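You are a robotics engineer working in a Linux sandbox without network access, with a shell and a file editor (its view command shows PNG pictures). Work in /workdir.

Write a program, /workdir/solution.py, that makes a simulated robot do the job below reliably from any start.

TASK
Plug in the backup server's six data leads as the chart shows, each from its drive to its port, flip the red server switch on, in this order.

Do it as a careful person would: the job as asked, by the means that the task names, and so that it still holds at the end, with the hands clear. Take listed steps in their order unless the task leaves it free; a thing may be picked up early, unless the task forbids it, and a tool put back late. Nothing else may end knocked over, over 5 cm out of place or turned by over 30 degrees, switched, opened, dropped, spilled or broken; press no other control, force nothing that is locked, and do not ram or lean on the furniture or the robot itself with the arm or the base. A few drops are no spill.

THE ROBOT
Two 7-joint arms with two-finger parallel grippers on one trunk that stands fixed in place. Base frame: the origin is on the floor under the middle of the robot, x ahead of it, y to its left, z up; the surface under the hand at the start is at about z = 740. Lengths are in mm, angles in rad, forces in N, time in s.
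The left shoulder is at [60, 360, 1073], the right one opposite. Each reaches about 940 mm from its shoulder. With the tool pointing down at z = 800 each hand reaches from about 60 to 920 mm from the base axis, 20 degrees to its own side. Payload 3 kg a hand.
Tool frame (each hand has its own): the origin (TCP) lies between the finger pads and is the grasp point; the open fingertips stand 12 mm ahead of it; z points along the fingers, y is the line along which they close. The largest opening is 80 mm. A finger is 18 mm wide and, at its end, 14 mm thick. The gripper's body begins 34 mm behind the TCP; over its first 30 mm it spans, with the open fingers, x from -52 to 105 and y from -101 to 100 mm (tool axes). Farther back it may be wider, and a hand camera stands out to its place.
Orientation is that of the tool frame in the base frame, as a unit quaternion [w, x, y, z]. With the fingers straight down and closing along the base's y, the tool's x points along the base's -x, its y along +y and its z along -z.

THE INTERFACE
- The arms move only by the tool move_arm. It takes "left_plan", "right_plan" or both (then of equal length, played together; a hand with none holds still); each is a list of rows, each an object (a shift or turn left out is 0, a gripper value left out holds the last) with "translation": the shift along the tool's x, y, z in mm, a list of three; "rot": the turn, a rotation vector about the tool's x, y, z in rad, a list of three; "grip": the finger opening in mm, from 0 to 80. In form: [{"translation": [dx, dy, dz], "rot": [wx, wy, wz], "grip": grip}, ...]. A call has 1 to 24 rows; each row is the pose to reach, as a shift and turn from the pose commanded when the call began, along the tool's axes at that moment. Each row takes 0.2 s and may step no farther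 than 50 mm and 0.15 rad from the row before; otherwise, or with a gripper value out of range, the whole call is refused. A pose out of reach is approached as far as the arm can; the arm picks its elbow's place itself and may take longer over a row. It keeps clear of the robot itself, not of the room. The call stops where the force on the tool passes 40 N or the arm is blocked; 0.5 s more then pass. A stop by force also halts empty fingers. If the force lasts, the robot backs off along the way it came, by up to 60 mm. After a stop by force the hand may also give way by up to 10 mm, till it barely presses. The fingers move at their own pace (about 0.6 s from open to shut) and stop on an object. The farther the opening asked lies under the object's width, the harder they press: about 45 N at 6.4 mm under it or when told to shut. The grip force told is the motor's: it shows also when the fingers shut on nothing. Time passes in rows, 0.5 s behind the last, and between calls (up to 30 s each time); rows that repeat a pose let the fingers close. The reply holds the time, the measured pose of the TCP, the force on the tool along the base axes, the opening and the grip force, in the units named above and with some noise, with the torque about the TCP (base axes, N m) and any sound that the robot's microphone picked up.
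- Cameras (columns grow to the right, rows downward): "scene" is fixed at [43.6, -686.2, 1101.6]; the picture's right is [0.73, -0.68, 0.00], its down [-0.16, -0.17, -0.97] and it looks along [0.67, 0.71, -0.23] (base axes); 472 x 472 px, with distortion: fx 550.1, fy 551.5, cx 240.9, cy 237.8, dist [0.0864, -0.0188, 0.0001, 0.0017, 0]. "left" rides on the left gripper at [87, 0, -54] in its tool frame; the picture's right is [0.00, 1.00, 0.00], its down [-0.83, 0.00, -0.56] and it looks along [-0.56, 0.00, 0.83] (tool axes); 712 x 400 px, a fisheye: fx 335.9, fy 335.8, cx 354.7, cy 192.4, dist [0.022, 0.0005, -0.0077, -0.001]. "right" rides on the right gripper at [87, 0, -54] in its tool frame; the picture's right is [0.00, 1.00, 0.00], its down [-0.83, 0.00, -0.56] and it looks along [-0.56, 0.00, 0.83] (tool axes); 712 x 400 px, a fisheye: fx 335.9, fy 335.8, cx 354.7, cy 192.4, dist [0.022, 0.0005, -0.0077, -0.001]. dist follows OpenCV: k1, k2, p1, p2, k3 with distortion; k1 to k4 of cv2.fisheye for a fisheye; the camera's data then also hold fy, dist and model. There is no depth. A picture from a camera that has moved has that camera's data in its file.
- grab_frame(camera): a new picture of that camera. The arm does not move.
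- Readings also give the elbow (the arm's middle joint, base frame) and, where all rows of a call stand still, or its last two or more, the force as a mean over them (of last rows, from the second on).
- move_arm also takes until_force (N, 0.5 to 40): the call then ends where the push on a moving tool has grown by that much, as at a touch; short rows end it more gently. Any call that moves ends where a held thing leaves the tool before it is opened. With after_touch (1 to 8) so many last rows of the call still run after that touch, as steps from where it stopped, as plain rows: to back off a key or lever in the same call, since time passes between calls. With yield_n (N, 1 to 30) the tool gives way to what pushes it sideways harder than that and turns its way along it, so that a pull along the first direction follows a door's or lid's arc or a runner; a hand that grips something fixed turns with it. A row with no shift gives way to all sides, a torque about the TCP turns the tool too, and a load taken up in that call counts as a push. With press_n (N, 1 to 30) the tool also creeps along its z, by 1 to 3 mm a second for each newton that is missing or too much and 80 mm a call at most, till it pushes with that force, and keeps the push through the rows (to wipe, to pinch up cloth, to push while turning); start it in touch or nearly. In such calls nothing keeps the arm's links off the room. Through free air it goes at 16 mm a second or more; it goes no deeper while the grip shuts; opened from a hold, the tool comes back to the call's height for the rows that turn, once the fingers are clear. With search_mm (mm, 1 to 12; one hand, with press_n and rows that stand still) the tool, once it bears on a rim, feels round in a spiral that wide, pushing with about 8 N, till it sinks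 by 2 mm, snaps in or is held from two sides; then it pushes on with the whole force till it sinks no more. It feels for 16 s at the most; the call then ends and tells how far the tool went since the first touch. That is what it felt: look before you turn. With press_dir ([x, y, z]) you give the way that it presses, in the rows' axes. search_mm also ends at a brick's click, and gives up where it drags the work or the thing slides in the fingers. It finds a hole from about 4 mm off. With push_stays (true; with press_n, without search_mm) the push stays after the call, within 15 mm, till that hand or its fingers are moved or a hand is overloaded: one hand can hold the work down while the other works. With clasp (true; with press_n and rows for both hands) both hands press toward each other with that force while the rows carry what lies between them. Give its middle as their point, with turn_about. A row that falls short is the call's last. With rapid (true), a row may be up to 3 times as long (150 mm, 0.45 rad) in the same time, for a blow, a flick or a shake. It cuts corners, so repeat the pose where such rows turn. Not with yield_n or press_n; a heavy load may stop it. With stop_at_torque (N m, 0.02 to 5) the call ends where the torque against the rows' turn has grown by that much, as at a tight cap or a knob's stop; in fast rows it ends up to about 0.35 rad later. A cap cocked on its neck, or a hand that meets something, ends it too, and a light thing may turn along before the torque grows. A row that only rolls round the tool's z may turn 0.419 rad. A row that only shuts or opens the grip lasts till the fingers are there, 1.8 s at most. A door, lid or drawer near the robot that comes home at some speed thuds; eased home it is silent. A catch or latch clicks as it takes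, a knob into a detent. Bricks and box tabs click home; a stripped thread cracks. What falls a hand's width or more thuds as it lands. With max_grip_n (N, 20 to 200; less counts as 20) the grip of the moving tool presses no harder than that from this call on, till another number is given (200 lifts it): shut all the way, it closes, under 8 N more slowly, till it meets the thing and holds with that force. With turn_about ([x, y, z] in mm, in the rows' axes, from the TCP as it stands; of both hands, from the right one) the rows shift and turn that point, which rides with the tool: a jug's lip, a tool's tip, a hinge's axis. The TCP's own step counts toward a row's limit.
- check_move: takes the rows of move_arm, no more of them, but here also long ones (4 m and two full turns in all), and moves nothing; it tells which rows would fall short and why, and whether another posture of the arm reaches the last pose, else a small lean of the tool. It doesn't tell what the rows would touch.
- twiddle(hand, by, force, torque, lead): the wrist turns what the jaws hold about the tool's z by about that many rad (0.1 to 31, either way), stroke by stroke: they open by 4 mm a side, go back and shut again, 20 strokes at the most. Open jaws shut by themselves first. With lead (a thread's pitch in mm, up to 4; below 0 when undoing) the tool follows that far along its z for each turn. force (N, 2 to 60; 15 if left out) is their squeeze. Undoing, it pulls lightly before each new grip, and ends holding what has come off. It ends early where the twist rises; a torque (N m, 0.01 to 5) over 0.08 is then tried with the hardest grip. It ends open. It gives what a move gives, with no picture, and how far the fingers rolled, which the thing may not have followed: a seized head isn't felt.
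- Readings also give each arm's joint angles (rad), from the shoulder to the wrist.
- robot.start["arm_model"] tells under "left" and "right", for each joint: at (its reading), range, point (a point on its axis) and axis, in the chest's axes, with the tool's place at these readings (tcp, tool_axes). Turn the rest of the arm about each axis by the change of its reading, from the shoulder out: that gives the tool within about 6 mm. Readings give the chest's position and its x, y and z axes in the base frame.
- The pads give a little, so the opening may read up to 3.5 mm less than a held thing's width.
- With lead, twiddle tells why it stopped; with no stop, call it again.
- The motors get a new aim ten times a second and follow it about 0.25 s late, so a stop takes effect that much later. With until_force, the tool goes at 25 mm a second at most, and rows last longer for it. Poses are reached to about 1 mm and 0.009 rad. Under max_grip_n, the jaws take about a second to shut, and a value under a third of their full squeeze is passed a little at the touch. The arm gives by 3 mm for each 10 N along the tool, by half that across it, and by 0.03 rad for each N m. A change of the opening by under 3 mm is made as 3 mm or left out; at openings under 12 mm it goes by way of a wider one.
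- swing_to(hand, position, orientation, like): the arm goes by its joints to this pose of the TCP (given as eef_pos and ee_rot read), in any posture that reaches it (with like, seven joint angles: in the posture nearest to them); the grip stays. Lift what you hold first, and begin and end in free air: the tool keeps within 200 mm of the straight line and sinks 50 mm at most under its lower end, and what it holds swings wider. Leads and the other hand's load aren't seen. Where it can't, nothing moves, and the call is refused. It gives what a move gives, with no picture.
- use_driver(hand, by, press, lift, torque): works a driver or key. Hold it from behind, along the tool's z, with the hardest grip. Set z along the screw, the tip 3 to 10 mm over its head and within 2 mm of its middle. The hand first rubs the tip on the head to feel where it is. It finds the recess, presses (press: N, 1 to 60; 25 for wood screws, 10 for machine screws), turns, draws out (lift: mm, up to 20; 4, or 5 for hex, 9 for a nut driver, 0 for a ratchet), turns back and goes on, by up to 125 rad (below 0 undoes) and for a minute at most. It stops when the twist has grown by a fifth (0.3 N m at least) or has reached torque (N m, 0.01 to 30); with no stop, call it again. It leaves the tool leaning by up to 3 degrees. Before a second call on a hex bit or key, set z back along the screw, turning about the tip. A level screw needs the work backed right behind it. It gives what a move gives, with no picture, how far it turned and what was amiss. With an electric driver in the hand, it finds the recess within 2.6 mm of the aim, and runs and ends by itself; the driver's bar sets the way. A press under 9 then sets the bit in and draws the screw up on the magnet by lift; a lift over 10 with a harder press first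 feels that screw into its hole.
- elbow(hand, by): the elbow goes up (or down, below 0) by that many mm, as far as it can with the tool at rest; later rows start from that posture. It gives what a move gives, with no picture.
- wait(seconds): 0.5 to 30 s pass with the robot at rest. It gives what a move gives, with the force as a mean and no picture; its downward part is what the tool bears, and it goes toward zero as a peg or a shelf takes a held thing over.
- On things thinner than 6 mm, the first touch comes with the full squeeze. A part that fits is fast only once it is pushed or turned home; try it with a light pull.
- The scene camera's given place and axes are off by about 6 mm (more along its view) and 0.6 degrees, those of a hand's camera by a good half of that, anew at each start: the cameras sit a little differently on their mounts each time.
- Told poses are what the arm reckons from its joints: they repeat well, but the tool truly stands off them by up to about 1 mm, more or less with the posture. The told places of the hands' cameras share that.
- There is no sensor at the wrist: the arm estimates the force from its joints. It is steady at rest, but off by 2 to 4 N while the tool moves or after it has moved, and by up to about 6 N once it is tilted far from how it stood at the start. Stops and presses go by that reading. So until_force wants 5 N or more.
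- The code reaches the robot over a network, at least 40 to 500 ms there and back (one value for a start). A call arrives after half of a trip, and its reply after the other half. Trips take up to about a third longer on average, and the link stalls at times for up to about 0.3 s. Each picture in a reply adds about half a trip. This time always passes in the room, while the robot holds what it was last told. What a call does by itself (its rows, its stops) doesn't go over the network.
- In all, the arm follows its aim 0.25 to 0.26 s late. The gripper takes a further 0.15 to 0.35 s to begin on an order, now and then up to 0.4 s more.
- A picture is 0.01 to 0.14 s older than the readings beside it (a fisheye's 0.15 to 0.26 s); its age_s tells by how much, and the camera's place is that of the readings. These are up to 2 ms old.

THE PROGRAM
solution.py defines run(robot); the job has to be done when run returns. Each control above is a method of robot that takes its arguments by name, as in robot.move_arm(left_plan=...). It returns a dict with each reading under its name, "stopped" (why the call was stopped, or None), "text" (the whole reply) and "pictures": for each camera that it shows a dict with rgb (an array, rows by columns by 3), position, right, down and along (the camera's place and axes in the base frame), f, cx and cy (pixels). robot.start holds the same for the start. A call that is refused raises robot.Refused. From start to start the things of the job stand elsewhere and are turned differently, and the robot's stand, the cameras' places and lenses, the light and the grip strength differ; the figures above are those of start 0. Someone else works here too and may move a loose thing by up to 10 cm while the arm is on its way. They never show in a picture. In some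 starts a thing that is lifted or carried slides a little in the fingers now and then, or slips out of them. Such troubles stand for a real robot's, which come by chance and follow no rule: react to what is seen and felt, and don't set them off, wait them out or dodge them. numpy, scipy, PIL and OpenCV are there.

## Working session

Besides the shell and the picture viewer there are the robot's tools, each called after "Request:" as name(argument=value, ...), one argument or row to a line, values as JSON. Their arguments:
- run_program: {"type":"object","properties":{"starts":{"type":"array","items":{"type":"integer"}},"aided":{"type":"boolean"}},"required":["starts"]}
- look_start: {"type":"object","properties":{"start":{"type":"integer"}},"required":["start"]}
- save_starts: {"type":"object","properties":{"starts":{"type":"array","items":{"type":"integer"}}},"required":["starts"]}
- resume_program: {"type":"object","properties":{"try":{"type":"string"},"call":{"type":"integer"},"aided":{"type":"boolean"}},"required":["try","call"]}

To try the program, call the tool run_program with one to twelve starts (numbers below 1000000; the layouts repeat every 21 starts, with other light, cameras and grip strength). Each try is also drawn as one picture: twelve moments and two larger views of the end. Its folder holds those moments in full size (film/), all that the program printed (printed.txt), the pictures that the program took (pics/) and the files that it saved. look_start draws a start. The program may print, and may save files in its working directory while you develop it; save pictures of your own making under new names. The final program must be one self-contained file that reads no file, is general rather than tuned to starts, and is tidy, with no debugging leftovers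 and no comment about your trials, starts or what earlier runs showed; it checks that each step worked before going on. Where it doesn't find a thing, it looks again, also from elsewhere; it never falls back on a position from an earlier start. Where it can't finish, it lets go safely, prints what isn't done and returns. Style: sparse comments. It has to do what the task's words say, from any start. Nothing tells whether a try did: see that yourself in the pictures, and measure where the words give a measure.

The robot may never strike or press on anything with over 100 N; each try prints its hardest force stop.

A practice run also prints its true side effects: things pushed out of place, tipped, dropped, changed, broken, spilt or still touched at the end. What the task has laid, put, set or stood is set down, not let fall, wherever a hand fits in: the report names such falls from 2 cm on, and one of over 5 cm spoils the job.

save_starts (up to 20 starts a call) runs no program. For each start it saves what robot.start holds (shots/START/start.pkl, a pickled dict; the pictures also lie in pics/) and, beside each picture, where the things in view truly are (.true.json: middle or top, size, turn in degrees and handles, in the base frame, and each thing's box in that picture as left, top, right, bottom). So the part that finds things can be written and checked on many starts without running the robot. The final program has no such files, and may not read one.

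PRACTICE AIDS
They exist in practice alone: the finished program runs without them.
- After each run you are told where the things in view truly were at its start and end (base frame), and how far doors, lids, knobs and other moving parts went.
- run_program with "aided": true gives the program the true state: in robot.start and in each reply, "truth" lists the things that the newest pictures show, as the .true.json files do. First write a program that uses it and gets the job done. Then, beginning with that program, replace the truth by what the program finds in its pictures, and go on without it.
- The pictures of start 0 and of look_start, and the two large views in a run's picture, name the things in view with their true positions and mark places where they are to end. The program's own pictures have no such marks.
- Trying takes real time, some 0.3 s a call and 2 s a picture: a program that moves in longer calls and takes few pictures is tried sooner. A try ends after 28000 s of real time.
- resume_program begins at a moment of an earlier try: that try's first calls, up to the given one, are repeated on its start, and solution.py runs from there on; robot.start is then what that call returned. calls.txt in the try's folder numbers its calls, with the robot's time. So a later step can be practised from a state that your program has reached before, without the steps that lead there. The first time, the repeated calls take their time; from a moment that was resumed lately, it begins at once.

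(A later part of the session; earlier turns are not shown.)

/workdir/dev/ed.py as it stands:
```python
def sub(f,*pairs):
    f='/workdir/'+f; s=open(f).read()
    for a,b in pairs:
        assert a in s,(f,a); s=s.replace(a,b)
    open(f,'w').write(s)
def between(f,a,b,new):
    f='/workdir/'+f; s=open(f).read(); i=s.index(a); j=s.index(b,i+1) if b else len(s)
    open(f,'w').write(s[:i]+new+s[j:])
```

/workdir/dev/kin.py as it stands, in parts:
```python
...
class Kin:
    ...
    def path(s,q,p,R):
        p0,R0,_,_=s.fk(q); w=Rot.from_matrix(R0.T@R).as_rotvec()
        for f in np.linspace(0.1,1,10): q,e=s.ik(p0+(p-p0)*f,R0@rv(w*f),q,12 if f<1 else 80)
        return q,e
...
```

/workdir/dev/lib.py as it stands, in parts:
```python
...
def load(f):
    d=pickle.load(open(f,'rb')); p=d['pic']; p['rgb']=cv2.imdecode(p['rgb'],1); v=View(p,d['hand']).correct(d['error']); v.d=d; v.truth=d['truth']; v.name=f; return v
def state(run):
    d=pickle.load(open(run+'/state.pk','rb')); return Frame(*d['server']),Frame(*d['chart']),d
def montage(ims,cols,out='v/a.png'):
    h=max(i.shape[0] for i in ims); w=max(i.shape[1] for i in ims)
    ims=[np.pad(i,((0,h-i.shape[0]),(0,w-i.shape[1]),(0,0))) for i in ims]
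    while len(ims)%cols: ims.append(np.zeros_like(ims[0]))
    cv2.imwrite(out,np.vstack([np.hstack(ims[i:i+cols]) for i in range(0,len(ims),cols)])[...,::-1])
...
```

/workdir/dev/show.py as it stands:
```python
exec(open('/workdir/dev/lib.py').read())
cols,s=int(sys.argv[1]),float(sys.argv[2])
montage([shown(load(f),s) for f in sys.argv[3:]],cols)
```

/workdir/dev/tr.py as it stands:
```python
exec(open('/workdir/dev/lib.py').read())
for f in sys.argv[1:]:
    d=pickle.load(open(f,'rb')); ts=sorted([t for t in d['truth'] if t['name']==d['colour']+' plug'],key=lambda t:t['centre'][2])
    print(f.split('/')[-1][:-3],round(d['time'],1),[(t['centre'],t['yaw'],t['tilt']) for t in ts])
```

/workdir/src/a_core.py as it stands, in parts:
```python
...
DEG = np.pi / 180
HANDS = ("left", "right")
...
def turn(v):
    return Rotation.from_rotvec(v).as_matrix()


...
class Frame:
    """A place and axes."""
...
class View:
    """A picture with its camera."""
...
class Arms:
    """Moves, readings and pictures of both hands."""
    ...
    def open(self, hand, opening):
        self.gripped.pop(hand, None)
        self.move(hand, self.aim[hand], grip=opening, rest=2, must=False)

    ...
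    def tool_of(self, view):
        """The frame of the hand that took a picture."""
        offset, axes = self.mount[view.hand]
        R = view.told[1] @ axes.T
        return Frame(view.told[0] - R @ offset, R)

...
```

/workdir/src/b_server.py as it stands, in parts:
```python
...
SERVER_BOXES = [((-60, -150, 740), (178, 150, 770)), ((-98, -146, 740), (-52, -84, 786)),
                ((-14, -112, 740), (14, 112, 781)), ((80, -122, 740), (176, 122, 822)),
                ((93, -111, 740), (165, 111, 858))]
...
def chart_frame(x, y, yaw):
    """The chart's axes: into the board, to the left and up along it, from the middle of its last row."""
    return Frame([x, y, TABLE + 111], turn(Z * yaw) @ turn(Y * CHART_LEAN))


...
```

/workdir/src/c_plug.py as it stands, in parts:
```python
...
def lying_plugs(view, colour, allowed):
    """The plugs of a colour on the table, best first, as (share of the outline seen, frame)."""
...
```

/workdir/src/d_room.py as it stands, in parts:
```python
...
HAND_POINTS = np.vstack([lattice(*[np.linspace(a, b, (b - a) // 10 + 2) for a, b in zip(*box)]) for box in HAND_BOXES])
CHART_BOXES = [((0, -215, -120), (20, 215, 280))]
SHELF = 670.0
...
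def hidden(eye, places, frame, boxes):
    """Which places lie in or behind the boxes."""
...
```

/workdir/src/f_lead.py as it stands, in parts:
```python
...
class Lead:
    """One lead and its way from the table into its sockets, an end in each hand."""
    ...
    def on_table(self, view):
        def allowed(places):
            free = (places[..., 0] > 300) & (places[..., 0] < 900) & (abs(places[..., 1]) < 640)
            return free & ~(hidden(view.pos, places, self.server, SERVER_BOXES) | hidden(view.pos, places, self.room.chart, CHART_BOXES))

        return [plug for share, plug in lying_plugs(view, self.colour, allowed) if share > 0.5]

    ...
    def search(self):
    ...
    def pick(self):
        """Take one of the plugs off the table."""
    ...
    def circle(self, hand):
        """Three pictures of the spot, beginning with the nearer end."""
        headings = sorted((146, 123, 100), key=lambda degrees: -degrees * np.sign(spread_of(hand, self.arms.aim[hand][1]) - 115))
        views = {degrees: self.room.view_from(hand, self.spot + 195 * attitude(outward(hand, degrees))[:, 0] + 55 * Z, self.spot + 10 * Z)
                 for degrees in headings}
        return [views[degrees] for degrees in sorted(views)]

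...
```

```bash
cd /workdir && python3 dev/tr.py runs/024_start8/0{57,58,59,60,61,62,63,64,65,66,67,68,69,70,71}*; grep -n "ycatch\|yhang" runs/024_start8/log.txt | sed -n 14,40p | sed -E 's/ el\[[^]]*\] q\[[^]]*\]//' | cut -c1-200
```

```text
057r_yhanging 319.3 [([384.0, 1.0, 928.0], 21.0, 10), ([377.0, 70.0, 1242.0], -180.0, 49)]
058r_yhanging 321.5 [([384.0, 1.0, 928.0], 21.0, 10), ([377.0, 70.0, 1242.0], -180.0, 49)]
059r_yhanging 323.7 [([384.0, 1.0, 928.0], 21.0, 10), ([377.0, 70.0, 1242.0], -180.0, 49)]
060r_yhanging 332.1 [([384.0, 1.0, 928.0], 21.0, 10), ([443.0, 13.0, 1244.0], 95.0, 49)]
061r_yhanging 334.4 [([384.0, 1.0, 928.0], 21.0, 10), ([444.0, 13.0, 1244.0], 95.0, 49)]
062r_yhanging 338.2 [([384.0, 1.0, 928.0], 21.0, 10), ([444.0, 13.0, 1244.0], 95.0, 49)]
063r_yhanging 347.0 [([384.0, 1.0, 928.0], 21.0, 10), ([357.0, 55.0, 1246.0], -165.0, 49)]
064r_yhanging 349.3 [([384.0, 1.0, 928.0], 21.0, 10), ([357.0, 55.0, 1246.0], -165.0, 49)]
065r_yhanging 351.5 [([384.0, 1.0, 928.0], 21.0, 10), ([357.0, 55.0, 1246.0], -165.0, 49)]
066r_yhanging 359.9 [([384.0, 1.0, 928.0], 21.0, 10), ([428.0, 32.0, 1248.0], 110.0, 49)]
067r_yhanging 362.1 [([384.0, 1.0, 928.0], 21.0, 10), ([428.0, 32.0, 1248.0], 110.0, 49)]
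068r_yhanging 364.3 [([384.0, 1.0, 928.0], 21.0, 10), ([428.0, 32.0, 1248.0], 110.0, 49)]
069r_yhanging 381.7 [([377.0, 13.0, 932.0], -113.0, 11), ([422.0, -29.0, 1249.0], 42.0, 49)]
070r_yhanging 384.1 [([377.0, 13.0, 932.0], -113.0, 11), ([422.0, -28.0, 1249.0], 42.0, 49)]
071r_yhanging 388.5 [([377.0, 13.0, 932.0], -113.0, 11), ([422.0, -28.0, 1249.0], 42.0, 49)]
180: 321.5 yhanging move r p[ 430  -80 1004] hd123 ln43 w50.1 F[ 3 -2 -2] 
181: 323.7 yhanging move r p[ 394  -94 1004] hd100 ln43 w50.1 F[ 2 -2  1] 
185: 327.8 ycatch move l p[ 435   32 1251] hd-158 ln0 w17.1 F[0 0 0] 
186: 330.7 ycatch move l p[ 440   13 1252] hd-175 ln0 w17.1 F[1 0 0] 
187: 332.1 yhanging move r p[ 394  -94 1004] hd100 ln43 w50.1 F[ 1 -2  1] 
188: 334.4 yhanging move r p[ 430  -80 1005] hd123 ln43 w50.1 F[ 2 -3 -1] 
189: 338.2 yhanging move r p[ 457  -53 1005] hd146 ln43 w50.1 F[ 2 -3 -2] 
193: 342.5 ycatch move l p[ 382   58 1252] hd-99 ln0 w17.1 F[ 1 -1  0] 
194: 345.7 ycatch move l p[ 357   53 1253] hd-75 ln0 w17.1 F[0 0 1] 
195: 347.0 yhanging move r p[ 457  -53 1005] hd146 ln43 w50.1 F[ 2 -3  0] 
196: 349.3 yhanging move r p[ 430  -80 1004] hd123 ln43 w50.1 F[ 1 -4 -2] 
197: 351.5 yhanging move r p[ 394  -94 1005] hd100 ln43 w50.1 F[-1 -1  0] 
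201: 355.5 ycatch move l p[ 415   45 1255] hd-143 ln0 w17.1 F[2 0 0] 
202: 358.6 ycatch move l p[ 425   31 1255] hd-160 ln0 w17.1 F[1 1 2] 
203: 359.9 yhanging move r p[ 394  -94 1005] hd100 ln43 w50.1 F[ 0 -1  0] 
204: 362.1 yhanging move r p[ 430  -80 1004] hd123 ln43 w50.1 F[ 1 -2 -1] 
205: 364.3 yhanging move r p[ 456  -53 1005] hd146 ln43 w50.1 F[ 2 -3 -1] 
209: 368.3 ycatch move l p[ 420  -27 1257] hd132 ln0 w17.1 F[ 1 -2  0] 
210: 369.3 ycatch move l p[ 420  -26 1257] hd132 ln0 w17.1 F[ 1 -1  1] left hand out of reach, approached as far as the arm can: row 1 (row 1: the arm would meet the other arm; short by 5.0 mm and 0.0
214: 378.8 ycatch move r p[ 407 -200 1010] hd120 ln35 w50.1 F[ 4 -2  0] 
215: 381.7 yhanging move r p[ 456  -53 1004] hd146 ln42 w50.1 F[ 2 -2  0] 
216: 384.1 yhanging move r p[ 429  -80 1005] hd123 ln43 w50.1 F[ 2 -4 -1] 
217: 386.4 yhanging move r p[ 394  -94 1005] hd100 ln43 w50.1 F[0 0 1] 
218: 388.5 yhanging elbo r p[ 394  -94 1004] hd100 ln43 w50.1 F[2 0 0] right hand out of reach, approached as far as the arm can: row 1
222: 393.7 ycatch move l p[ 436    6 1254] hd-179 ln0 w17.1 F[0 0 1] 
223: 395.1 yhanging move r p[ 394  -94 1004] hd100 ln43 w50.1 F[ 2  0 -1] 
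224: 397.4 yhanging move r p[ 430  -80 1005] hd123 ln42 w50.1 F[ 2 -1  0] 
```

```bash
cd /workdir && for s in 0 17 8; do echo == $s; grep -E "^   # (TABLE|LEAD|SETBACK pick|REACH False)" runs/024_start$s/log.txt | awk '/LEAD/{p=/white/||(/yellow/&&'$s'==8)} p' | cut -c1-330; done
```

```text
== 0
   # LEAD ('white', 4, 2) [True, False]
   # TABLE 155 [([545.0, 362.0], 'd[-0.2 -0.2 -0.1] yaw2 tilt90/90'), ([591.0, 349.0], 'd[-0.   0.4 -0.1] yaw2 tilt90/90'), ([720.0, 224.0], 'd[ 128.4 -123.9    0.1] yaw82 tilt90/90'), ([742.0, -162.0], 'd[ 151.3 -510.1    0.3] yaw76 tilt90/90'), ([764.0, 476.0], 'd[172.2 127.4   0.1] yaw-46 tilt90/90')]
   # TABLE 156 [([591.0, 351.0], 'd[-0.1  2.6  0.2] yaw-4 tilt91/90'), ([535.0, -528.0], 'd[ -55.9 -876.2    0. ] yaw-75 tilt90/90'), ([514.0, -59.0], 'd[ -77.8 -407.4    0.1] yaw-70 tilt90/90'), ([523.0, -57.0], 'd[ -67.2 -405.1   -0.1] yaw-73 tilt90/90'), ([773.0, -192.0], 'd[ 181.6 -540.     0.2] yaw-42 tilt90/90')]
   # TABLE 157 [([541.0, 451.0], 'd[-3.4 88.7  0.3] yaw1 tilt90/90'), ([887.0, -152.0], 'd[ 295.8 -500.6   -0. ] yaw-58 tilt90/90'), ([498.0, 470.0], 'd[-46.5 107.3  -0.1] yaw-5 tilt89/90'), ([565.0, -127.0], 'd[ -26.3 -475.    -0.1] yaw9 tilt90/90')]
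   # REACH False right [ 887. -152.  755.] right hand would fall short: row 1, 2 (row 1: the arm is stretched; short by 47.0 mm and 0.105 rad; no clear posture reaches the last pose from here)
   # REACH False right [ 888. -153.  756.] right hand would fall short: row 1, 2 (row 1: the arm is stretched; short by 50.0 mm and 0.122 rad; no clear posture reaches the last pose from here)
   # SETBACK pick the white plug was not taken
   # TABLE 158 [([544.0, 362.0], 'd[-0.5 -0.2 -0.1] yaw2 tilt90/90'), ([591.0, 349.0], 'd[-0.3  0.4 -0.1] yaw1 tilt90/90'), ([741.0, -162.0], 'd[ 150.2 -510.1    0.2] yaw77 tilt90/90'), ([719.0, 225.0], 'd[ 127.6 -123.     0.2] yaw85 tilt90/90'), ([766.0, 476.0], 'd[174.7 127.6   0.1] yaw-47 tilt90/90')]
   # TABLE 159 [([591.0, 352.0], 'd[-0.2  3.1  0.2] yaw-4 tilt91/90'), ([535.0, -528.0], 'd[ -55.3 -876.2    0. ] yaw-78 tilt90/90'), ([512.0, -59.0], 'd[ -79.  -407.5    0.1] yaw-72 tilt90/90'), ([523.0, -57.0], 'd[ -67.6 -404.9   -0. ] yaw-71 tilt90/90'), ([772.0, -206.0], 'd[ 180.8 -554.6    0.1] yaw-46 tilt90/90')]
   # TABLE 160 [([590.0, 347.0], 'd[-0.7 -1.4 -0.4] yaw0 tilt90/90'), ([510.0, 499.0], 'd[-35.7 137.3   0.1] yaw27 tilt90/90'), ([530.0, 456.0], 'd[-14.7  93.    0.1] yaw8 tilt90/90')]
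== 17
   # LEAD ('white', 4, 2) [True, False]
   # TABLE 130 [([501.0, 272.0], 'd[-1.1 -1.8 -0.1] yaw-1 tilt90/90'), ([481.0, 228.0], 'd[-1.3 -1.4 -0.1] yaw-1 tilt90/90'), ([804.0, -311.0], 'd[ 322.8 -541.3    0.2] yaw-26 tilt90/90'), ([766.0, 196.0], 'd[264.4 -78.3  -0.1] yaw-21 tilt90/90'), ([763.0, 198.0], 'd[260.5 -75.9   0.2] yaw-24 tilt90/90')]
   # TABLE 131 [([482.0, 230.0], 'd[-0.8 -0.   0.1] yaw-1 tilt90/90'), ([501.0, 274.0], 'd[-1.3  0.7  0.1] yaw-2 tilt90/90'), ([751.0, -500.0], 'd[ 268.7 -729.1    0. ] yaw-26 tilt90/90'), ([637.0, 201.0], 'd[135.4 -73.   -0.1] yaw-15 tilt90/90'), ([581.0, 224.0], 'd[ 78.7 -49.5  -0.1] yaw20 tilt90/90')]
   # TABLE 132 [([487.0, -560.0], 'd[   4.9 -789.8   -0. ] yaw-79 tilt90/90'), ([481.0, -584.0], 'd[  -0.8 -815.    -0.2] yaw-79 tilt90/90'), ([571.0, -353.0], 'd[  88.5 -583.3    0.8] yaw80 tilt90/90'), ([490.0, -541.0], 'd[   8.2 -770.7    0.1] yaw-74 tilt90/90'), ([577.0, -334.0], 'd[  95.3 -563.4    0.8] yaw-81 tilt91/90')]
   # SETBACK pick the white plug was not taken
   # TABLE 133 [([502.0, 273.0], 'd[-0.9 -1.3 -0.1] yaw-1 tilt90/90'), ([481.0, 229.0], 'd[-1.1 -1.1 -0.1] yaw-2 tilt90/90'), ([766.0, 196.0], 'd[264.8 -78.1  -0.1] yaw-21 tilt90/90'), ([763.0, 198.0], 'd[261.1 -75.8   0.2] yaw-25 tilt90/90'), ([766.0, 477.0], 'd[263.2 203.    0.1] yaw13 tilt90/90')]
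   # TABLE 134 [([482.0, 230.0], 'd[-0.5  0.4  0.1] yaw-2 tilt90/90'), ([501.0, 275.0], 'd[-1.   1.2  0. ] yaw-2 tilt90/90'), ([751.0, -500.0], 'd[ 268.9 -729.3    0. ] yaw-26 tilt90/90'), ([638.0, 200.0], 'd[135.2 -73.7  -0.1] yaw1 tilt90/90')]
   # TABLE 135 [([714.0, -483.0], 'd[ 232.5 -713.3    0.2] yaw-57 tilt90/90'), ([709.0, -459.0], 'd[ 227.2 -689.9    0. ] yaw-60 tilt90/90'), ([705.0, -438.0], 'd[ 222.5 -667.6   -0.1] yaw-65 tilt90/90'), ([539.0, -66.0], 'd[  56.9 -296.4    0.3] yaw-61 tilt90/90'), ([698.0, 107.0], 'd[ 216.  -122.2    0. ] yaw-24 tilt90/90')]
   # SETBACK pick the white plug was not taken
   # TABLE 136 [([502.0, 272.0], 'd[-0.9 -1.8 -0.1] yaw-1 tilt90/90'), ([481.0, 228.0], 'd[-1.2 -1.6 -0.1] yaw-1 tilt90/90'), ([764.0, 197.0], 'd[261.6 -77.    0.1] yaw-24 tilt90/90'), ([624.0, 599.0], 'd[122.  325.2   0.1] yaw51 tilt90/90'), ([764.0, 475.0], 'd[261.4 201.6   0.1] yaw11 tilt90/90')]
   # TABLE 137 [([482.0, 230.0], 'd[-0.6  0.1  0.1] yaw-2 tilt90/90'), ([501.0, 275.0], 'd[-1.8  1.   0. ] yaw-2 tilt90/90'), ([751.0, -499.0], 'd[ 269.1 -729.1    0. ] yaw-26 tilt90/90'), ([635.0, 202.0], 'd[133.4 -72.   -0.1] yaw-15 tilt90/90'), ([488.0, -174.0], 'd[   5.5 -404.7   -0. ] yaw51 tilt90/90')]
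   # TABLE 138 [([482.0, 229.0], 'd[-0.5 -0.3 -0.6] yaw-1 tilt90/90'), ([578.0, 105.0], 'd[  96.6 -125.4   -0.2] yaw-27 tilt90/90'), ([501.0, 274.0], 'd[-1.  -0.2 -0.3] yaw1 tilt90/90'), ([619.0, 256.0], 'd[116.8 -18.4   0.2] yaw21 tilt90/90')]
== 8
   # LEAD ('yellow', 1, 3) [True, False]
   # TABLE 41 [([654.0, -232.0], 'd[-0.7  0.4  0.4] yaw4 tilt90/90'), ([681.0, -271.0], 'd[ 1.5 -1.2  0.1] yaw12 tilt90/90'), ([724.0, -232.0], 'd[45.4 38.1 -0.1] yaw24 tilt90/90'), ([769.0, -154.0], 'd[114.   78.7  -0.1] yaw-26 tilt90/90')]
   # TABLE 42 [([682.0, -270.0], 'd[3.  0.1 0.1] yaw6 tilt90/90'), ([657.0, -232.0], 'd[3.  0.3 0.1] yaw6 tilt90/90'), ([668.0, -226.0], 'd[14.   7.8 -0. ] yaw22 tilt90/90')]
   # TABLE 43 [([680.0, -268.0], 'd[0.4 2.1 0.2] yaw1 tilt90/90'), ([654.0, -231.0], 'd[-0.2  1.6  0.1] yaw1 tilt90/90')]
   # REACH False right [ 654. -231.  755.] right hand would fall short: row 1, 2 (row 1: joint 7 at its end (1 is at the shoulder); short by 10.0 mm and 2.129 rad; another posture of the arm reaches the last pose)
   # REACH False right [ 680. -268.  755.] right hand would fall short: row 1, 2 (row 1: joint 7 at its end (1 is at the shoulder); short by 35.0 mm and 2.234 rad; another posture of the arm reaches the last pose)
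   # REACH False right [ 654. -231.  756.] right hand would fall short: row 1, 2 (row 1: joint 7 at its end (1 is at the shoulder); short by 11.0 mm and 2.129 rad; another posture of the arm reaches the last pose)
   # REACH False right [ 655. -232.  756.] right hand would fall short: row 1, 2 (row 1: joint 7 at its end (1 is at the shoulder); short by 11.0 mm and 2.147 rad; another posture of the arm reaches the last pose)
   # REACH False right [ 679. -267.  756.] right hand would fall short: row 1, 2 (row 1: joint 7 at its end (1 is at the shoulder); short by 33.0 mm and 2.234 rad; another posture of the arm reaches the last pose)
   # REACH False right [ 680. -268.  756.] right hand would fall short: row 1, 2 (row 1: joint 7 at its end (1 is at the shoulder); short by 35.0 mm and 2.234 rad; another posture of the arm reaches the last pose)
   # SETBACK pick the yellow plug was not taken
   # TABLE 44 [([654.0, -232.0], 'd[-0.8  0.6  0.4] yaw4 tilt90/90'), ([681.0, -271.0], 'd[ 1.6 -1.1  0.1] yaw12 tilt90/90'), ([722.0, -233.0], 'd[43.2 37.7 -0.1] yaw24 tilt90/90'), ([769.0, -154.0], 'd[114.2  78.7  -0.1] yaw-26 tilt90/90'), ([797.0, -199.0], 'd[117.3  70.9  -0.1] yaw-12 tilt90/90')]
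   # TABLE 45 [([682.0, -270.0], 'd[2.9 0.1 0.1] yaw6 tilt90/90'), ([657.0, -233.0], 'd[2.9 0.1 0.1] yaw6 tilt90/90')]
   # TABLE 46 [([680.0, -269.0], 'd[0.7 0.7 0.6] yaw1 tilt89/90'), ([655.0, -232.0], 'd[0.4 0.4 0.7] yaw0 tilt90/90')]
   # TABLE 47 [([655.0, -233.0], 'd[0.2 0.2 0.9] yaw-2 tilt89/90'), ([680.0, -269.0], 'd[0.7 0.6 0.7] yaw0 tilt90/90')]
   # LEAD ('white', 4, 2) [True, False]
   # TABLE 154 [([482.0, 413.0], 'd[ 0.4 -0.7 -0.1] yaw0 tilt90/90'), ([479.0, 365.0], 'd[ 0.9 -1.  -0.1] yaw2 tilt90/90'), ([582.0, -153.0], 'd[ 104.  -518.8    0.2] yaw0 tilt90/90'), ([568.0, -114.0], 'd[  90.2 -480.2   -0.1] yaw16 tilt90/90'), ([560.0, -114.0], 'd[  81.1 -479.9   -0. ] yaw-8 tilt90/90')]
   # TABLE 155 [([787.0, 507.0], 'd[305.8  93.4   0.3] yaw59 tilt90/90'), ([772.0, 480.0], 'd[291.1  66.8  -0. ] yaw69 tilt90/90'), ([766.0, 469.0], 'd[285.2  54.2   0.3] yaw73 tilt90/90'), ([764.0, 387.0], 'd[283.6 -26.8  -0.1] yaw67 tilt90/90'), ([506.0, -617.0], 'd[  27.7 -982.9    0.2] yaw-85 tilt90/90')]
   # TABLE 156 [([482.0, 414.0], 'd[ 0.7 -0.2 -0.6] yaw0 tilt90/90'), ([480.0, 366.0], 'd[ 1.1 -0.3 -0.6] yaw-0 tilt90/90'), ([585.0, 378.0], 'd[106.3  11.8   0. ] yaw0 tilt90/90'), ([604.0, 378.0], 'd[126.   12.2  -0.2] yaw4 tilt90/90'), ([590.0, 423.0], 'd[108.6   8.6  -0.1] yaw15 tilt90/90')]
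```

```bash
cd /workdir && cat dev/t4.py | head -40; ls runs/024_start17 | grep won_; ls runs/0{17,18,19,20,21,22,23}*/*won_* 2>/dev/null | wc -l; python3 dev/show.py 2 1 runs/024_start17/13{0,1,2}* runs/024_start0/15{5,6,7}*
```

```text
exec(open('/workdir/dev/lib.py').read())
np.set_printoptions(precision=2)
ims=[]
for run in ('runs/018_start5','runs/020_start5','runs/020_start12'):
    B=[load(f) for f in sorted(glob.glob(run+'/*bg1.pk'))]; H=[load(f) for f in sorted(glob.glob(run+'/*hang1.pk'))]
    S=[(h,change_map(h,b)) for h,b in zip(H,B)]
    for sel in ([1,2,-1],[-1,-2,2]):
        s=[S[i] for i in sel]; t=time.time(); p,sh=hanging_plug(s,np.array([400,0,930.]),(60,60,39)); print(versus(p,s[0][0].truth,'white'),sh,round(time.time()-t,1))
    ims+=[draw(v,p,45) for v,m in s]+[draw(v,p,45,img=m) for v,m in s]
for run,names in (('010',['h3','h4']),('010',['h3','g6r']),('008',['h1','h2'])):
    V=[old(f'runs/{run}_start17/{n}.pkl').correct(np.array([.49,2.97,-2.14,-.0025,-.0047,.002])*(run=='010')) for n in names]; tr=pickle.load(open(f'runs/{run}_start17/{names[0]}.pkl','rb'))['truth']
    c=min([t for t in tr if t['name']=='yellow plug'],key=lambda t:t['centre'][2])['centre']
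    s=[(v,hue_map(v.rgb,'yellow')) for v in V]; p,sh=hanging_plug(s,np.array(c)+[20,-20,10],(60,60,39)); print(versus(p,tr,'yellow'),sh); ims+=[draw(v,p,45) for v in V]
montage(ims,6)
0
```

View /workdir/v/a.png

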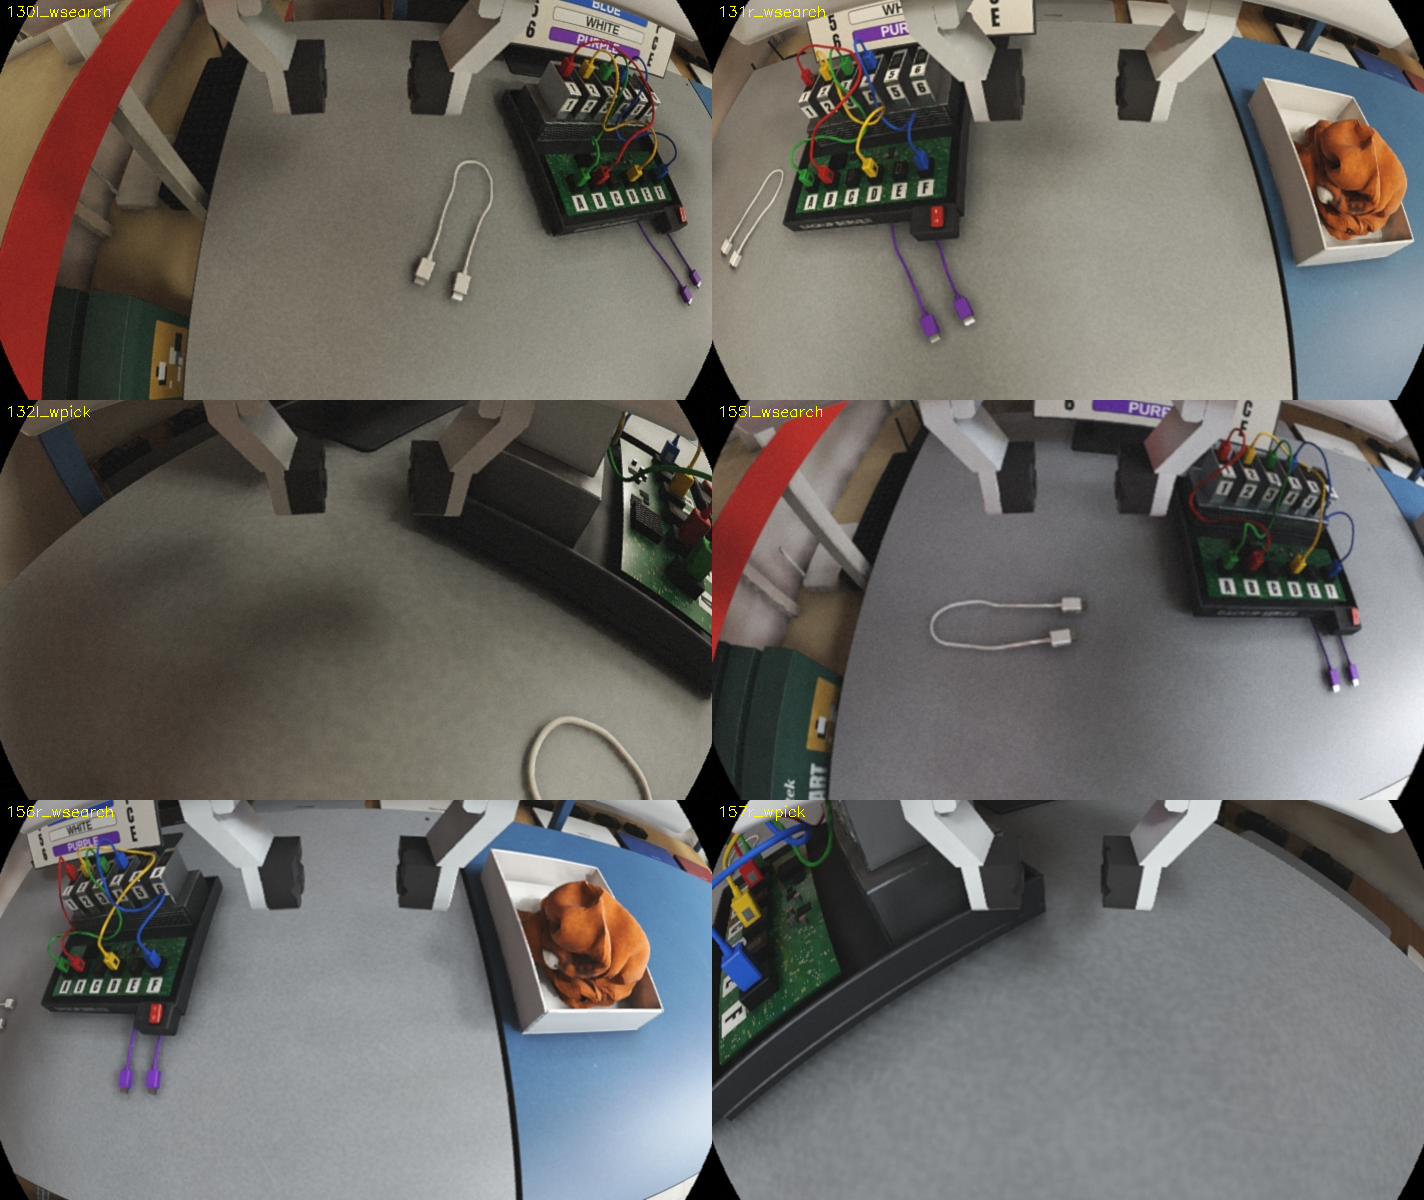

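```bash
cd /workdir && python3 - <<'E'
exec(open('dev/ed.py').read())
sub('src/d_room.py',("CHART_BOXES =","FINGER_BOXES = [((-12, -80, -60), (12, 80, 14))]\nCHART_BOXES ="))
E
ls shots/0 shots/0/pics; python3 -c "
import numpy as np
print(np.load('/workdir/dev/servers.npy').round(1).tolist()); print(np.load('/workdir/dev/charts.npy').round(1).tolist())"; head -c 1500 dev/t3.py
```

```text
shots/0:
pics
start.pkl

shots/0/pics:
000_left.json
000_left.png
000_left.true.json
000_right.json
000_right.png
000_right.true.json
000_scene.json
000_scene.png
000_scene.true.json
[[638, 38, 0], [622, 22, 6], [614, -72, 0], [620, -88, -2], [584, -88, -12], [618, -64, -2], [568, -102, 6], [616, -54, 2], [488, 62, 4], [658, -84, -14], [620, -92, 4], [512, -8, -4], [558, -54, -4], [668, -72, -2], [670, -108, 10], [598, -120, -2], [556, -78, 4], [618, -58, 6], [578, -66, 2], [628, -68, -6]]
[[891.3, 202.7, -0.1], [855.5, 66.5, 0.0], [899.7, 4.6, -0.0], [853.8, -99.2, -0.0], [886.8, -236.4, 0.1], [851.0, -117.8, 0.0], [841.1, -180.9, -0.0], [918.5, -123.8, 0.0], [804.7, -56.7, 0.2], [913.7, -74.2, 0.0], [842.3, -104.1, 0.1], [787.1, 136.2, -0.0], [780.1, 23.4, 0.0], [896.6, -110.8, -0.0], [917.3, -104.7, 0.0], [843.4, -147.5, -0.0], [843.4, 17.3, 0.1], [856.3, -86.5, -0.0], [867.4, -92.3, -0.1], [943.8, -105.0, -0.1]]
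exec(open('/workdir/dev/lib.py').read())
def change(view,empty):
    h,w=view.rgb.shape[:2]
    uv=empty.project(view.pos+500*view.rays(np.stack(np.meshgrid(np.arange(w),np.arange(h)),-1))).astype(np.float32)
    now=cv2.GaussianBlur(view.rgb.astype(np.float32),(0,0),0.8); then=cv2.remap(cv2.GaussianBlur(empty.rgb.astype(np.float32),(0,0),0.8),uv[...,0],uv[...,1],cv2.INTER_LINEAR)
    g=np.median((now+5)/(then+5),(0,1)); then=(then+5)*g-5
    k=np.ones((3,3),np.uint8)
    d=np.maximum(now-cv2.dilate(then,k),cv2.erode(then,k)-now).max(2)
    return d,abs(now-then).max(2),g
ims=[]
for run in ('runs/020_start5','runs/020_start12'):
    B=[load(f) for f in sorted(glob.glob(run+'/*bg1.pk'))]; H=[load(f) for f in sorted(glob.glob(run+'/*hang1.pk'))]
    r=[[],[],[]]
    for b,h in zip(B,H):
        d,d0,g=change(h,b); print(np.round(h.pos-b.pos,1),np.round(rotvec(b.R.T@h.R)*1e3,1),g)
        cut=lambda im:cv2.resize(np.ascontiguousarray(im[::-1,::-1][150:290,300:410]),None,fx=2,fy=2,interpolation=cv2.INTER_CUBIC)
        gray=lambda d:np.repeat(np.clip(d*10,0,255).astype(np.uint8)[...,None],3,2)
        r[0].append(cut(h.rgb)); r[1].append(cut(gray(d0)))
    ims+=r[0]+r[1]
montage(ims,6)
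```

```bash
cd /workdir && cat > dev/t11.py <<'E'
exec(open('/workdir/dev/lib.py').read())
import json
S=np.load('dev/servers.npy'); C=np.load('dev/charts.npy')
class R: pass
def mk(server,chart,mount,colour):
    L=Lead.__new__(Lead); L.server=server; L.room=R(); L.room.chart=chart; L.colour=colour; L.arms=Arms.__new__(Arms); L.arms.mount=mount; return L
mount=state('runs/024_start0')[2]['mount']
def report(name,v,L,truth):
    ts=[np.array(t['centre']) for t in truth if t['name']==L.colour+' plug']
    r=L.on_table(v); out=[]
    for s,p in r:
        e=min([np.linalg.norm((t-p.origin)[:2]) for t in ts],default=999); out.append(f"{'+' if e<12 else '?' if len(ts)<2 else '-'}{s:.2f}"+(f"{p.origin[:2].round().astype(int).tolist()}" if e>=12 and s>.6 else ''))
    return ' '.join(out)
cols=sys.argv[1].split(',')
for k in range(20):
    st=pickle.load(open(f'shots/{k}/start.pkl','rb')); server=Frame([*S[k][:2],0],turn(Z*S[k][2]*DEG)); chart=chart_frame(*C[k])
    for c in cols:
        print(k,c,' | '.join(report(k,View(st['pictures'][h],h),mk(server,chart,mount,c),(lambda d:d if isinstance(d,list) else d['things'])(json.load(open(f'shots/{k}/pics/000_{h}.true.json')))) for h in HANDS))
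for f in sorted(glob.glob('runs/02[4-9]*/*search.pk')+glob.glob('runs/02[4-9]*/*pick.pk')):
    v=load(f); c=v.d['colour']
    if c in cols: server,chart,d=state(os.path.dirname(f)); print(f[5:-3],report(f,v,mk(server,chart,d['mount'],c),v.truth))
E
python3 - <<'E'
exec(open('/workdir/dev/ed.py').read())
between('src/f_lead.py',"    def on_table(self, view):","    def best_pick",'''    def on_table(self, view):
        """The lead's plugs that a picture shows on the table, with how sure each is."""
        screens = ((self.server, SERVER_BOXES), (self.room.chart, CHART_BOXES), (self.arms.tool_of(view), FINGER_BOXES))

        def allowed(places):
            free = (places[..., 0] > 300) & (places[..., 0] < 900) & (abs(places[..., 1]) < 640)
            return free & ~np.any([hidden(view.pos, places, *screen) for screen in screens], 0)

        return [(share, plug) for share, plug in lying_plugs(view, self.colour, allowed) if share > 0.5]

''')
E
time python3 dev/t11.py white
```

```text
0 white +0.92 +0.92 -0.53 -0.53 | +0.94 +0.94 -0.52
1 white -0.68[496, -221] -0.66[475, -177] -0.61[484, -226] -0.58 | -0.69[530, 395]
2 white +0.97 +0.72 -0.67[668, 625] -0.64[576, -262] -0.64[572, -305] | +0.94 +0.90 -0.57 -0.53
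3 white +0.94 +0.92 -0.59 -0.52 | +0.89 +0.89 -0.59 -0.56 -0.53
4 white +0.96 +0.69 -0.61[520, -443] -0.52 | +0.92 -0.62[674, 132] -0.59 -0.58 -0.54
5 white +0.75 -0.69[715, -263] -0.60[597, -262] -0.57 | +0.89 +0.84 -0.59
6 white +0.92 +0.82 -0.73[699, -295] -0.67[632, 72] -0.55 | +0.82 +0.82 -0.76[687, -310] -0.67[526, -279] -0.63[515, -321]
7 white +0.94 +0.89 -0.68[515, -220] -0.61[743, 622] -0.50 | +0.90 +0.87 -0.61[493, -217] -0.59 -0.51
8 white +0.96 +0.94 -0.57 -0.57 -0.55 | +0.91 +0.91 -0.69[505, -638] -0.60[496, 243] -0.56
9 white +0.97 +0.92 -0.62[516, -250] -0.62[662, -279] -0.57 | +0.95 +0.95 -0.67[700, 514] -0.65[776, 513] -0.53
10 white +0.96 -0.77[616, 624] -0.57 | +0.83 +0.83 -0.76[437, 203] -0.61[450, 225] -0.59
11 white +0.94 +0.92 -0.68[612, -221] -0.62[597, -218] -0.56 | +0.93 +0.86 -0.67[600, -175] -0.67[837, -572] -0.64[516, 477]
12 white -0.72[603, -269] -0.62[507, -323] -0.59 -0.58 -0.53 | +0.92 +0.83 -0.72[387, 414] -0.63[620, 606] -0.63[370, 387]
13 white +0.94 +0.89 -0.74[501, -218] -0.66[760, -268] -0.57 | +0.92 +0.85 -0.64[390, 368] -0.57
14 white -0.72[508, -487] -0.62[657, -298] -0.57 -0.53 | +0.90 +0.89
15 white -0.70[495, -396] -0.65[450, -380] -0.54 -0.52 -0.52 | +0.71 -0.56 -0.55
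16 white +0.97 +0.71 -0.69[661, 100] -0.68[642, 97] -0.58 | +0.92 +0.89 -0.63[677, 131] -0.62[672, 545] -0.59
17 white +0.95 +0.94 -0.70[648, 407] -0.67[603, 106] -0.60[569, 131] | +0.96 +0.95 -0.65[661, -612] -0.58 -0.57
18 white +0.98 +0.98 -0.71[574, -256] -0.64[584, -253] | +0.90 +0.90 -0.67[491, 230] -0.55
19 white +0.98 +0.95 -0.52 -0.50 | +0.93 +0.86 -0.72[682, 519] -0.62[665, 111] -0.60[790, 227]
024_start0/155l_wsearch +0.97 +0.84 -0.65[742, -162] -0.61[759, -165]
024_start0/156r_wsearch +0.79 -0.74[535, -528] -0.73[514, -59] -0.63[523, -57] -0.52
024_start0/157r_wpick -0.78[541, 451] -0.69[544, 433] -0.56 -0.54
024_start0/158l_wsearch +0.97 +0.84 -0.69[740, -162] -0.62[758, -164] -0.55
024_start0/159r_wsearch +0.77 -0.74[535, -528] -0.70[513, -59] -0.64[523, -57] -0.57
024_start0/160l_wpick +0.89 +0.68
024_start17/130l_wsearch +0.89 +0.76 -0.69[804, -311] -0.63[598, 595] -0.56
024_start17/131r_wsearch +0.90 +0.89 -0.57 -0.51 -0.51
024_start17/132l_wpick -0.66[487, -560] -0.64[482, -584] -0.63[490, -542] -0.60[571, -352] -0.52
024_start17/133l_wsearch +0.89 +0.76 -0.60[781, -290] -0.57 -0.56
024_start17/134r_wsearch +0.91 +0.89 -0.52 -0.51 -0.51
024_start17/135l_wpick -0.70[714, -481] -0.62[702, -337] -0.62[709, -460] -0.53 -0.52
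024_start17/136l_wsearch +0.90 +0.76 -0.57 -0.55
024_start17/137r_wsearch +0.90 +0.89 -0.56 -0.54 -0.51
024_start17/138l_wpick +0.84 +0.67
024_start8/154l_wsearch +0.93 +0.90 -0.69[578, -152] -0.59 -0.59
024_start8/155r_wsearch -0.76[787, 507] -0.76[767, 469] -0.74[772, 480] -0.69[765, 387] -0.57
024_start8/156l_wpick +0.91 +0.88
real	0m56.380s
user	0m54.201s
sys	0m1.153s
```

```bash
cd /workdir && python3 dev/t11.py red,yellow,green,blue,purple > /tmp/o.txt; python3 - <<'E'
import re
import numpy as np
for c in 'red yellow green blue purple'.split():
    L=[l for l in open('/tmp/o.txt') if l.split()[1]==c or '_'+c[0] in l.split()[0][10:]]
    t=[float(x) for l in L for x in re.findall(r' \+(\d\.\d\d)',l)]; f=[float(x) for l in L for x in re.findall(r' -(\d\.\d\d)',l)]; q=[float(x) for l in L for x in re.findall(r' \?(\d\.\d\d)',l)]
    print(c,len(t),np.percentile(t,[0,5,25,50]).round(2),'false',sorted(f)[::-1][:8],'?',sorted(q)[::-1][:30])
E
python3 - <<'E'
exec(open('/workdir/dev/lib.py').read())
ims=[cv2.resize(cv2.imread(f'shots/{k}/pics/000_left.png')[::-1,::-1,::-1],None,fx=.5,fy=.5,interpolation=cv2.INTER_AREA) for k in range(20)]
montage(ims,4)
E
```

```text
Traceback (most recent call last):
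  File "<stdin>", line 4, in <module>
IndexError: list index out of range
```

View /workdir/v/a.png

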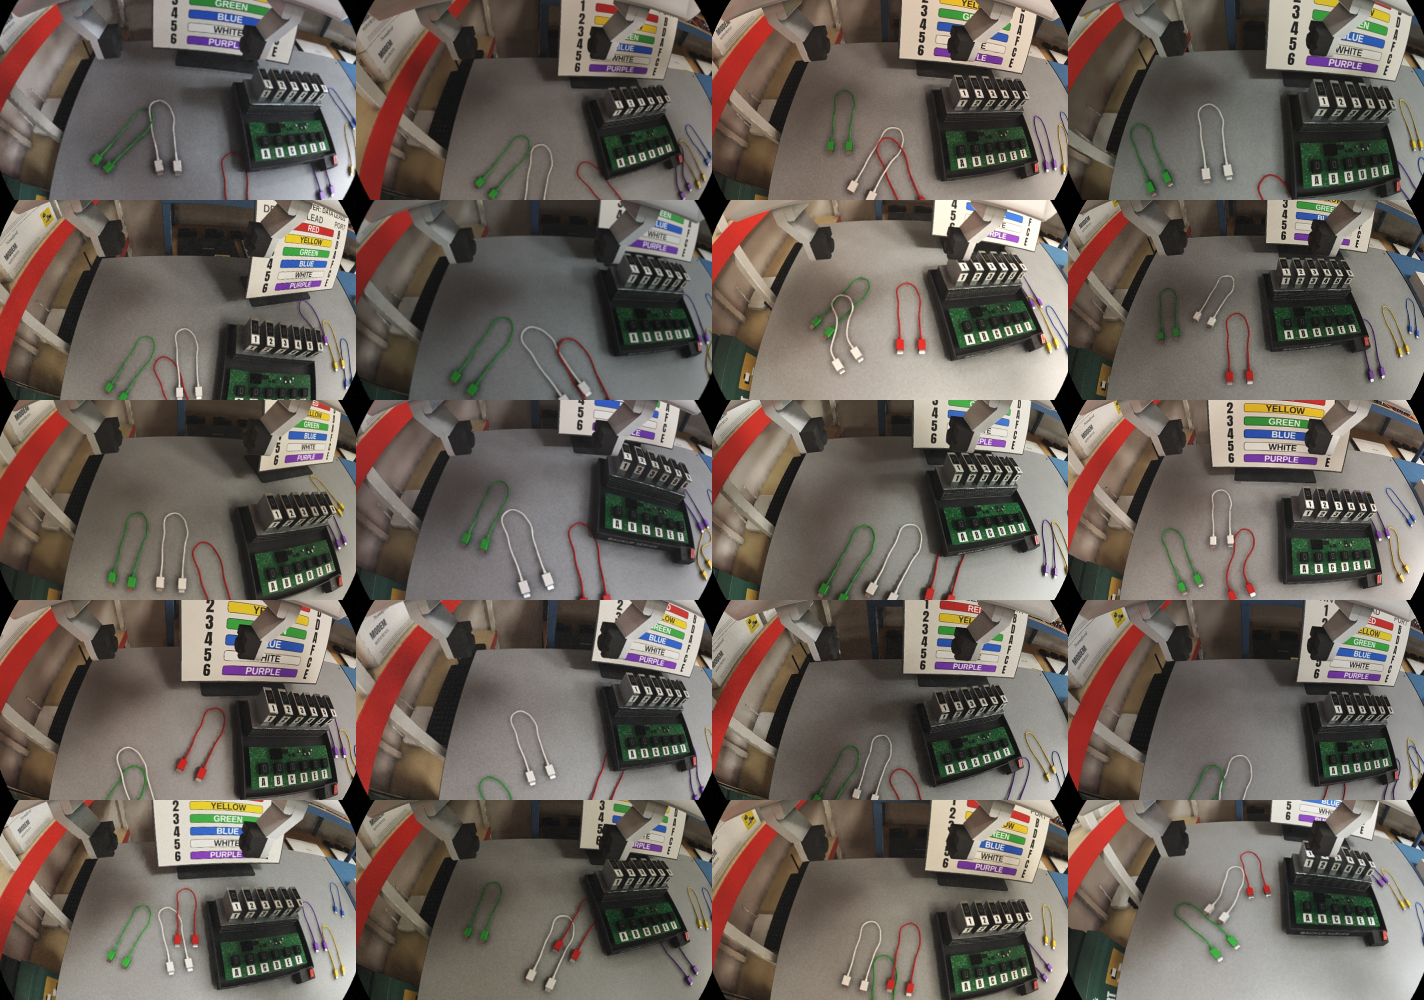

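```bash
cd /workdir && python3 - <<'E'
import re
import numpy as np
for c in 'red yellow green blue purple'.split():
    L=[l for l in open('/tmp/o.txt') if (l.split()+[''])[1]==c or '_'+c[0] in l.split()[0][11:]]
    t=[float(x) for l in L for x in re.findall(r' \+(\d\.\d\d)',l)]; f=[float(x) for l in L for x in re.findall(r' -(\d\.\d\d)',l)]; q=[float(x) for l in L for x in re.findall(r' \?(\d\.\d\d)',l)]
    print(c,len(t),np.percentile(t,[0,5,25,50]).round(2),'false',sorted(f)[::-1][:8],'?',sorted(q)[::-1][:30])
E
grep -E "^024" /tmp/o.txt | grep pick | cut -c1-100
```

```text
red 79 [0.51 0.6  0.89 0.94] false [0.7, 0.68, 0.66, 0.61, 0.55, 0.55, 0.55, 0.54] ? []
yellow 84 [0.6  0.66 0.84 0.9 ] false [0.94, 0.91, 0.91, 0.89, 0.69, 0.68, 0.62, 0.6] ? []
green 75 [0.5  0.55 0.76 0.87] false [0.56] ? []
blue 49 [0.51 0.6  0.87 0.94] false [0.91, 0.88, 0.84, 0.84, 0.54, 0.52] ? []
024_start0/015l_gpick +0.93 +0.91
024_start0/062r_ypick +0.93 +0.91
024_start0/063r_ypick +0.88 +0.87
024_start0/103l_rpick +0.94 +0.88
024_start0/131r_bpick +0.98 +0.97
024_start0/204r_ppick ?0.99[477, -85] ?0.98[473, -38]
024_start17/015l_gpick +1.00 +0.98
024_start17/045r_ypick +0.92 +0.77
024_start17/073l_rpick +0.93 +0.89
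024_start17/076l_rpick +0.97 +0.90
024_start17/106r_bpick +1.00 +0.93
024_start17/167r_ppick ?0.98[427, -186] ?0.89[452, -227]
024_start8/015l_gpick +0.98 +0.95
024_start8/043r_ypick +0.96 +0.94
024_start8/046r_ypick +0.89 +0.66
024_start8/047r_ypick +0.77 +0.65
024_start8/097l_rpick +0.97 +0.88
024_start8/125r_bpick +0.96 +0.94
024_start8/185r_ppick ?0.96[544, -192] ?0.94[534, -144]Traceback (most recent call last):
  File "<stdin>", line 6, in <module>
    return _quantile_unchecked(
        a, q, axis, out, overwrite_input, method, keepdims, weights)
    return _ureduce(a,
                    func=_quantile_ureduce_func,
    ...<5 lines>...
                    overwrite_input=overwrite_input,
                    method=method)
    r = func(a, **kwargs)
    result = _quantile(arr,
                       quantiles=q,
    ...<2 lines>...
                       out=out,
                       weights=wgt)
    slices_having_nans = np.isnan(arr[-1, ...])
                                  ~~~^^^^^^^^^
IndexError: index -1 is out of bounds for axis 0 with size 0
```

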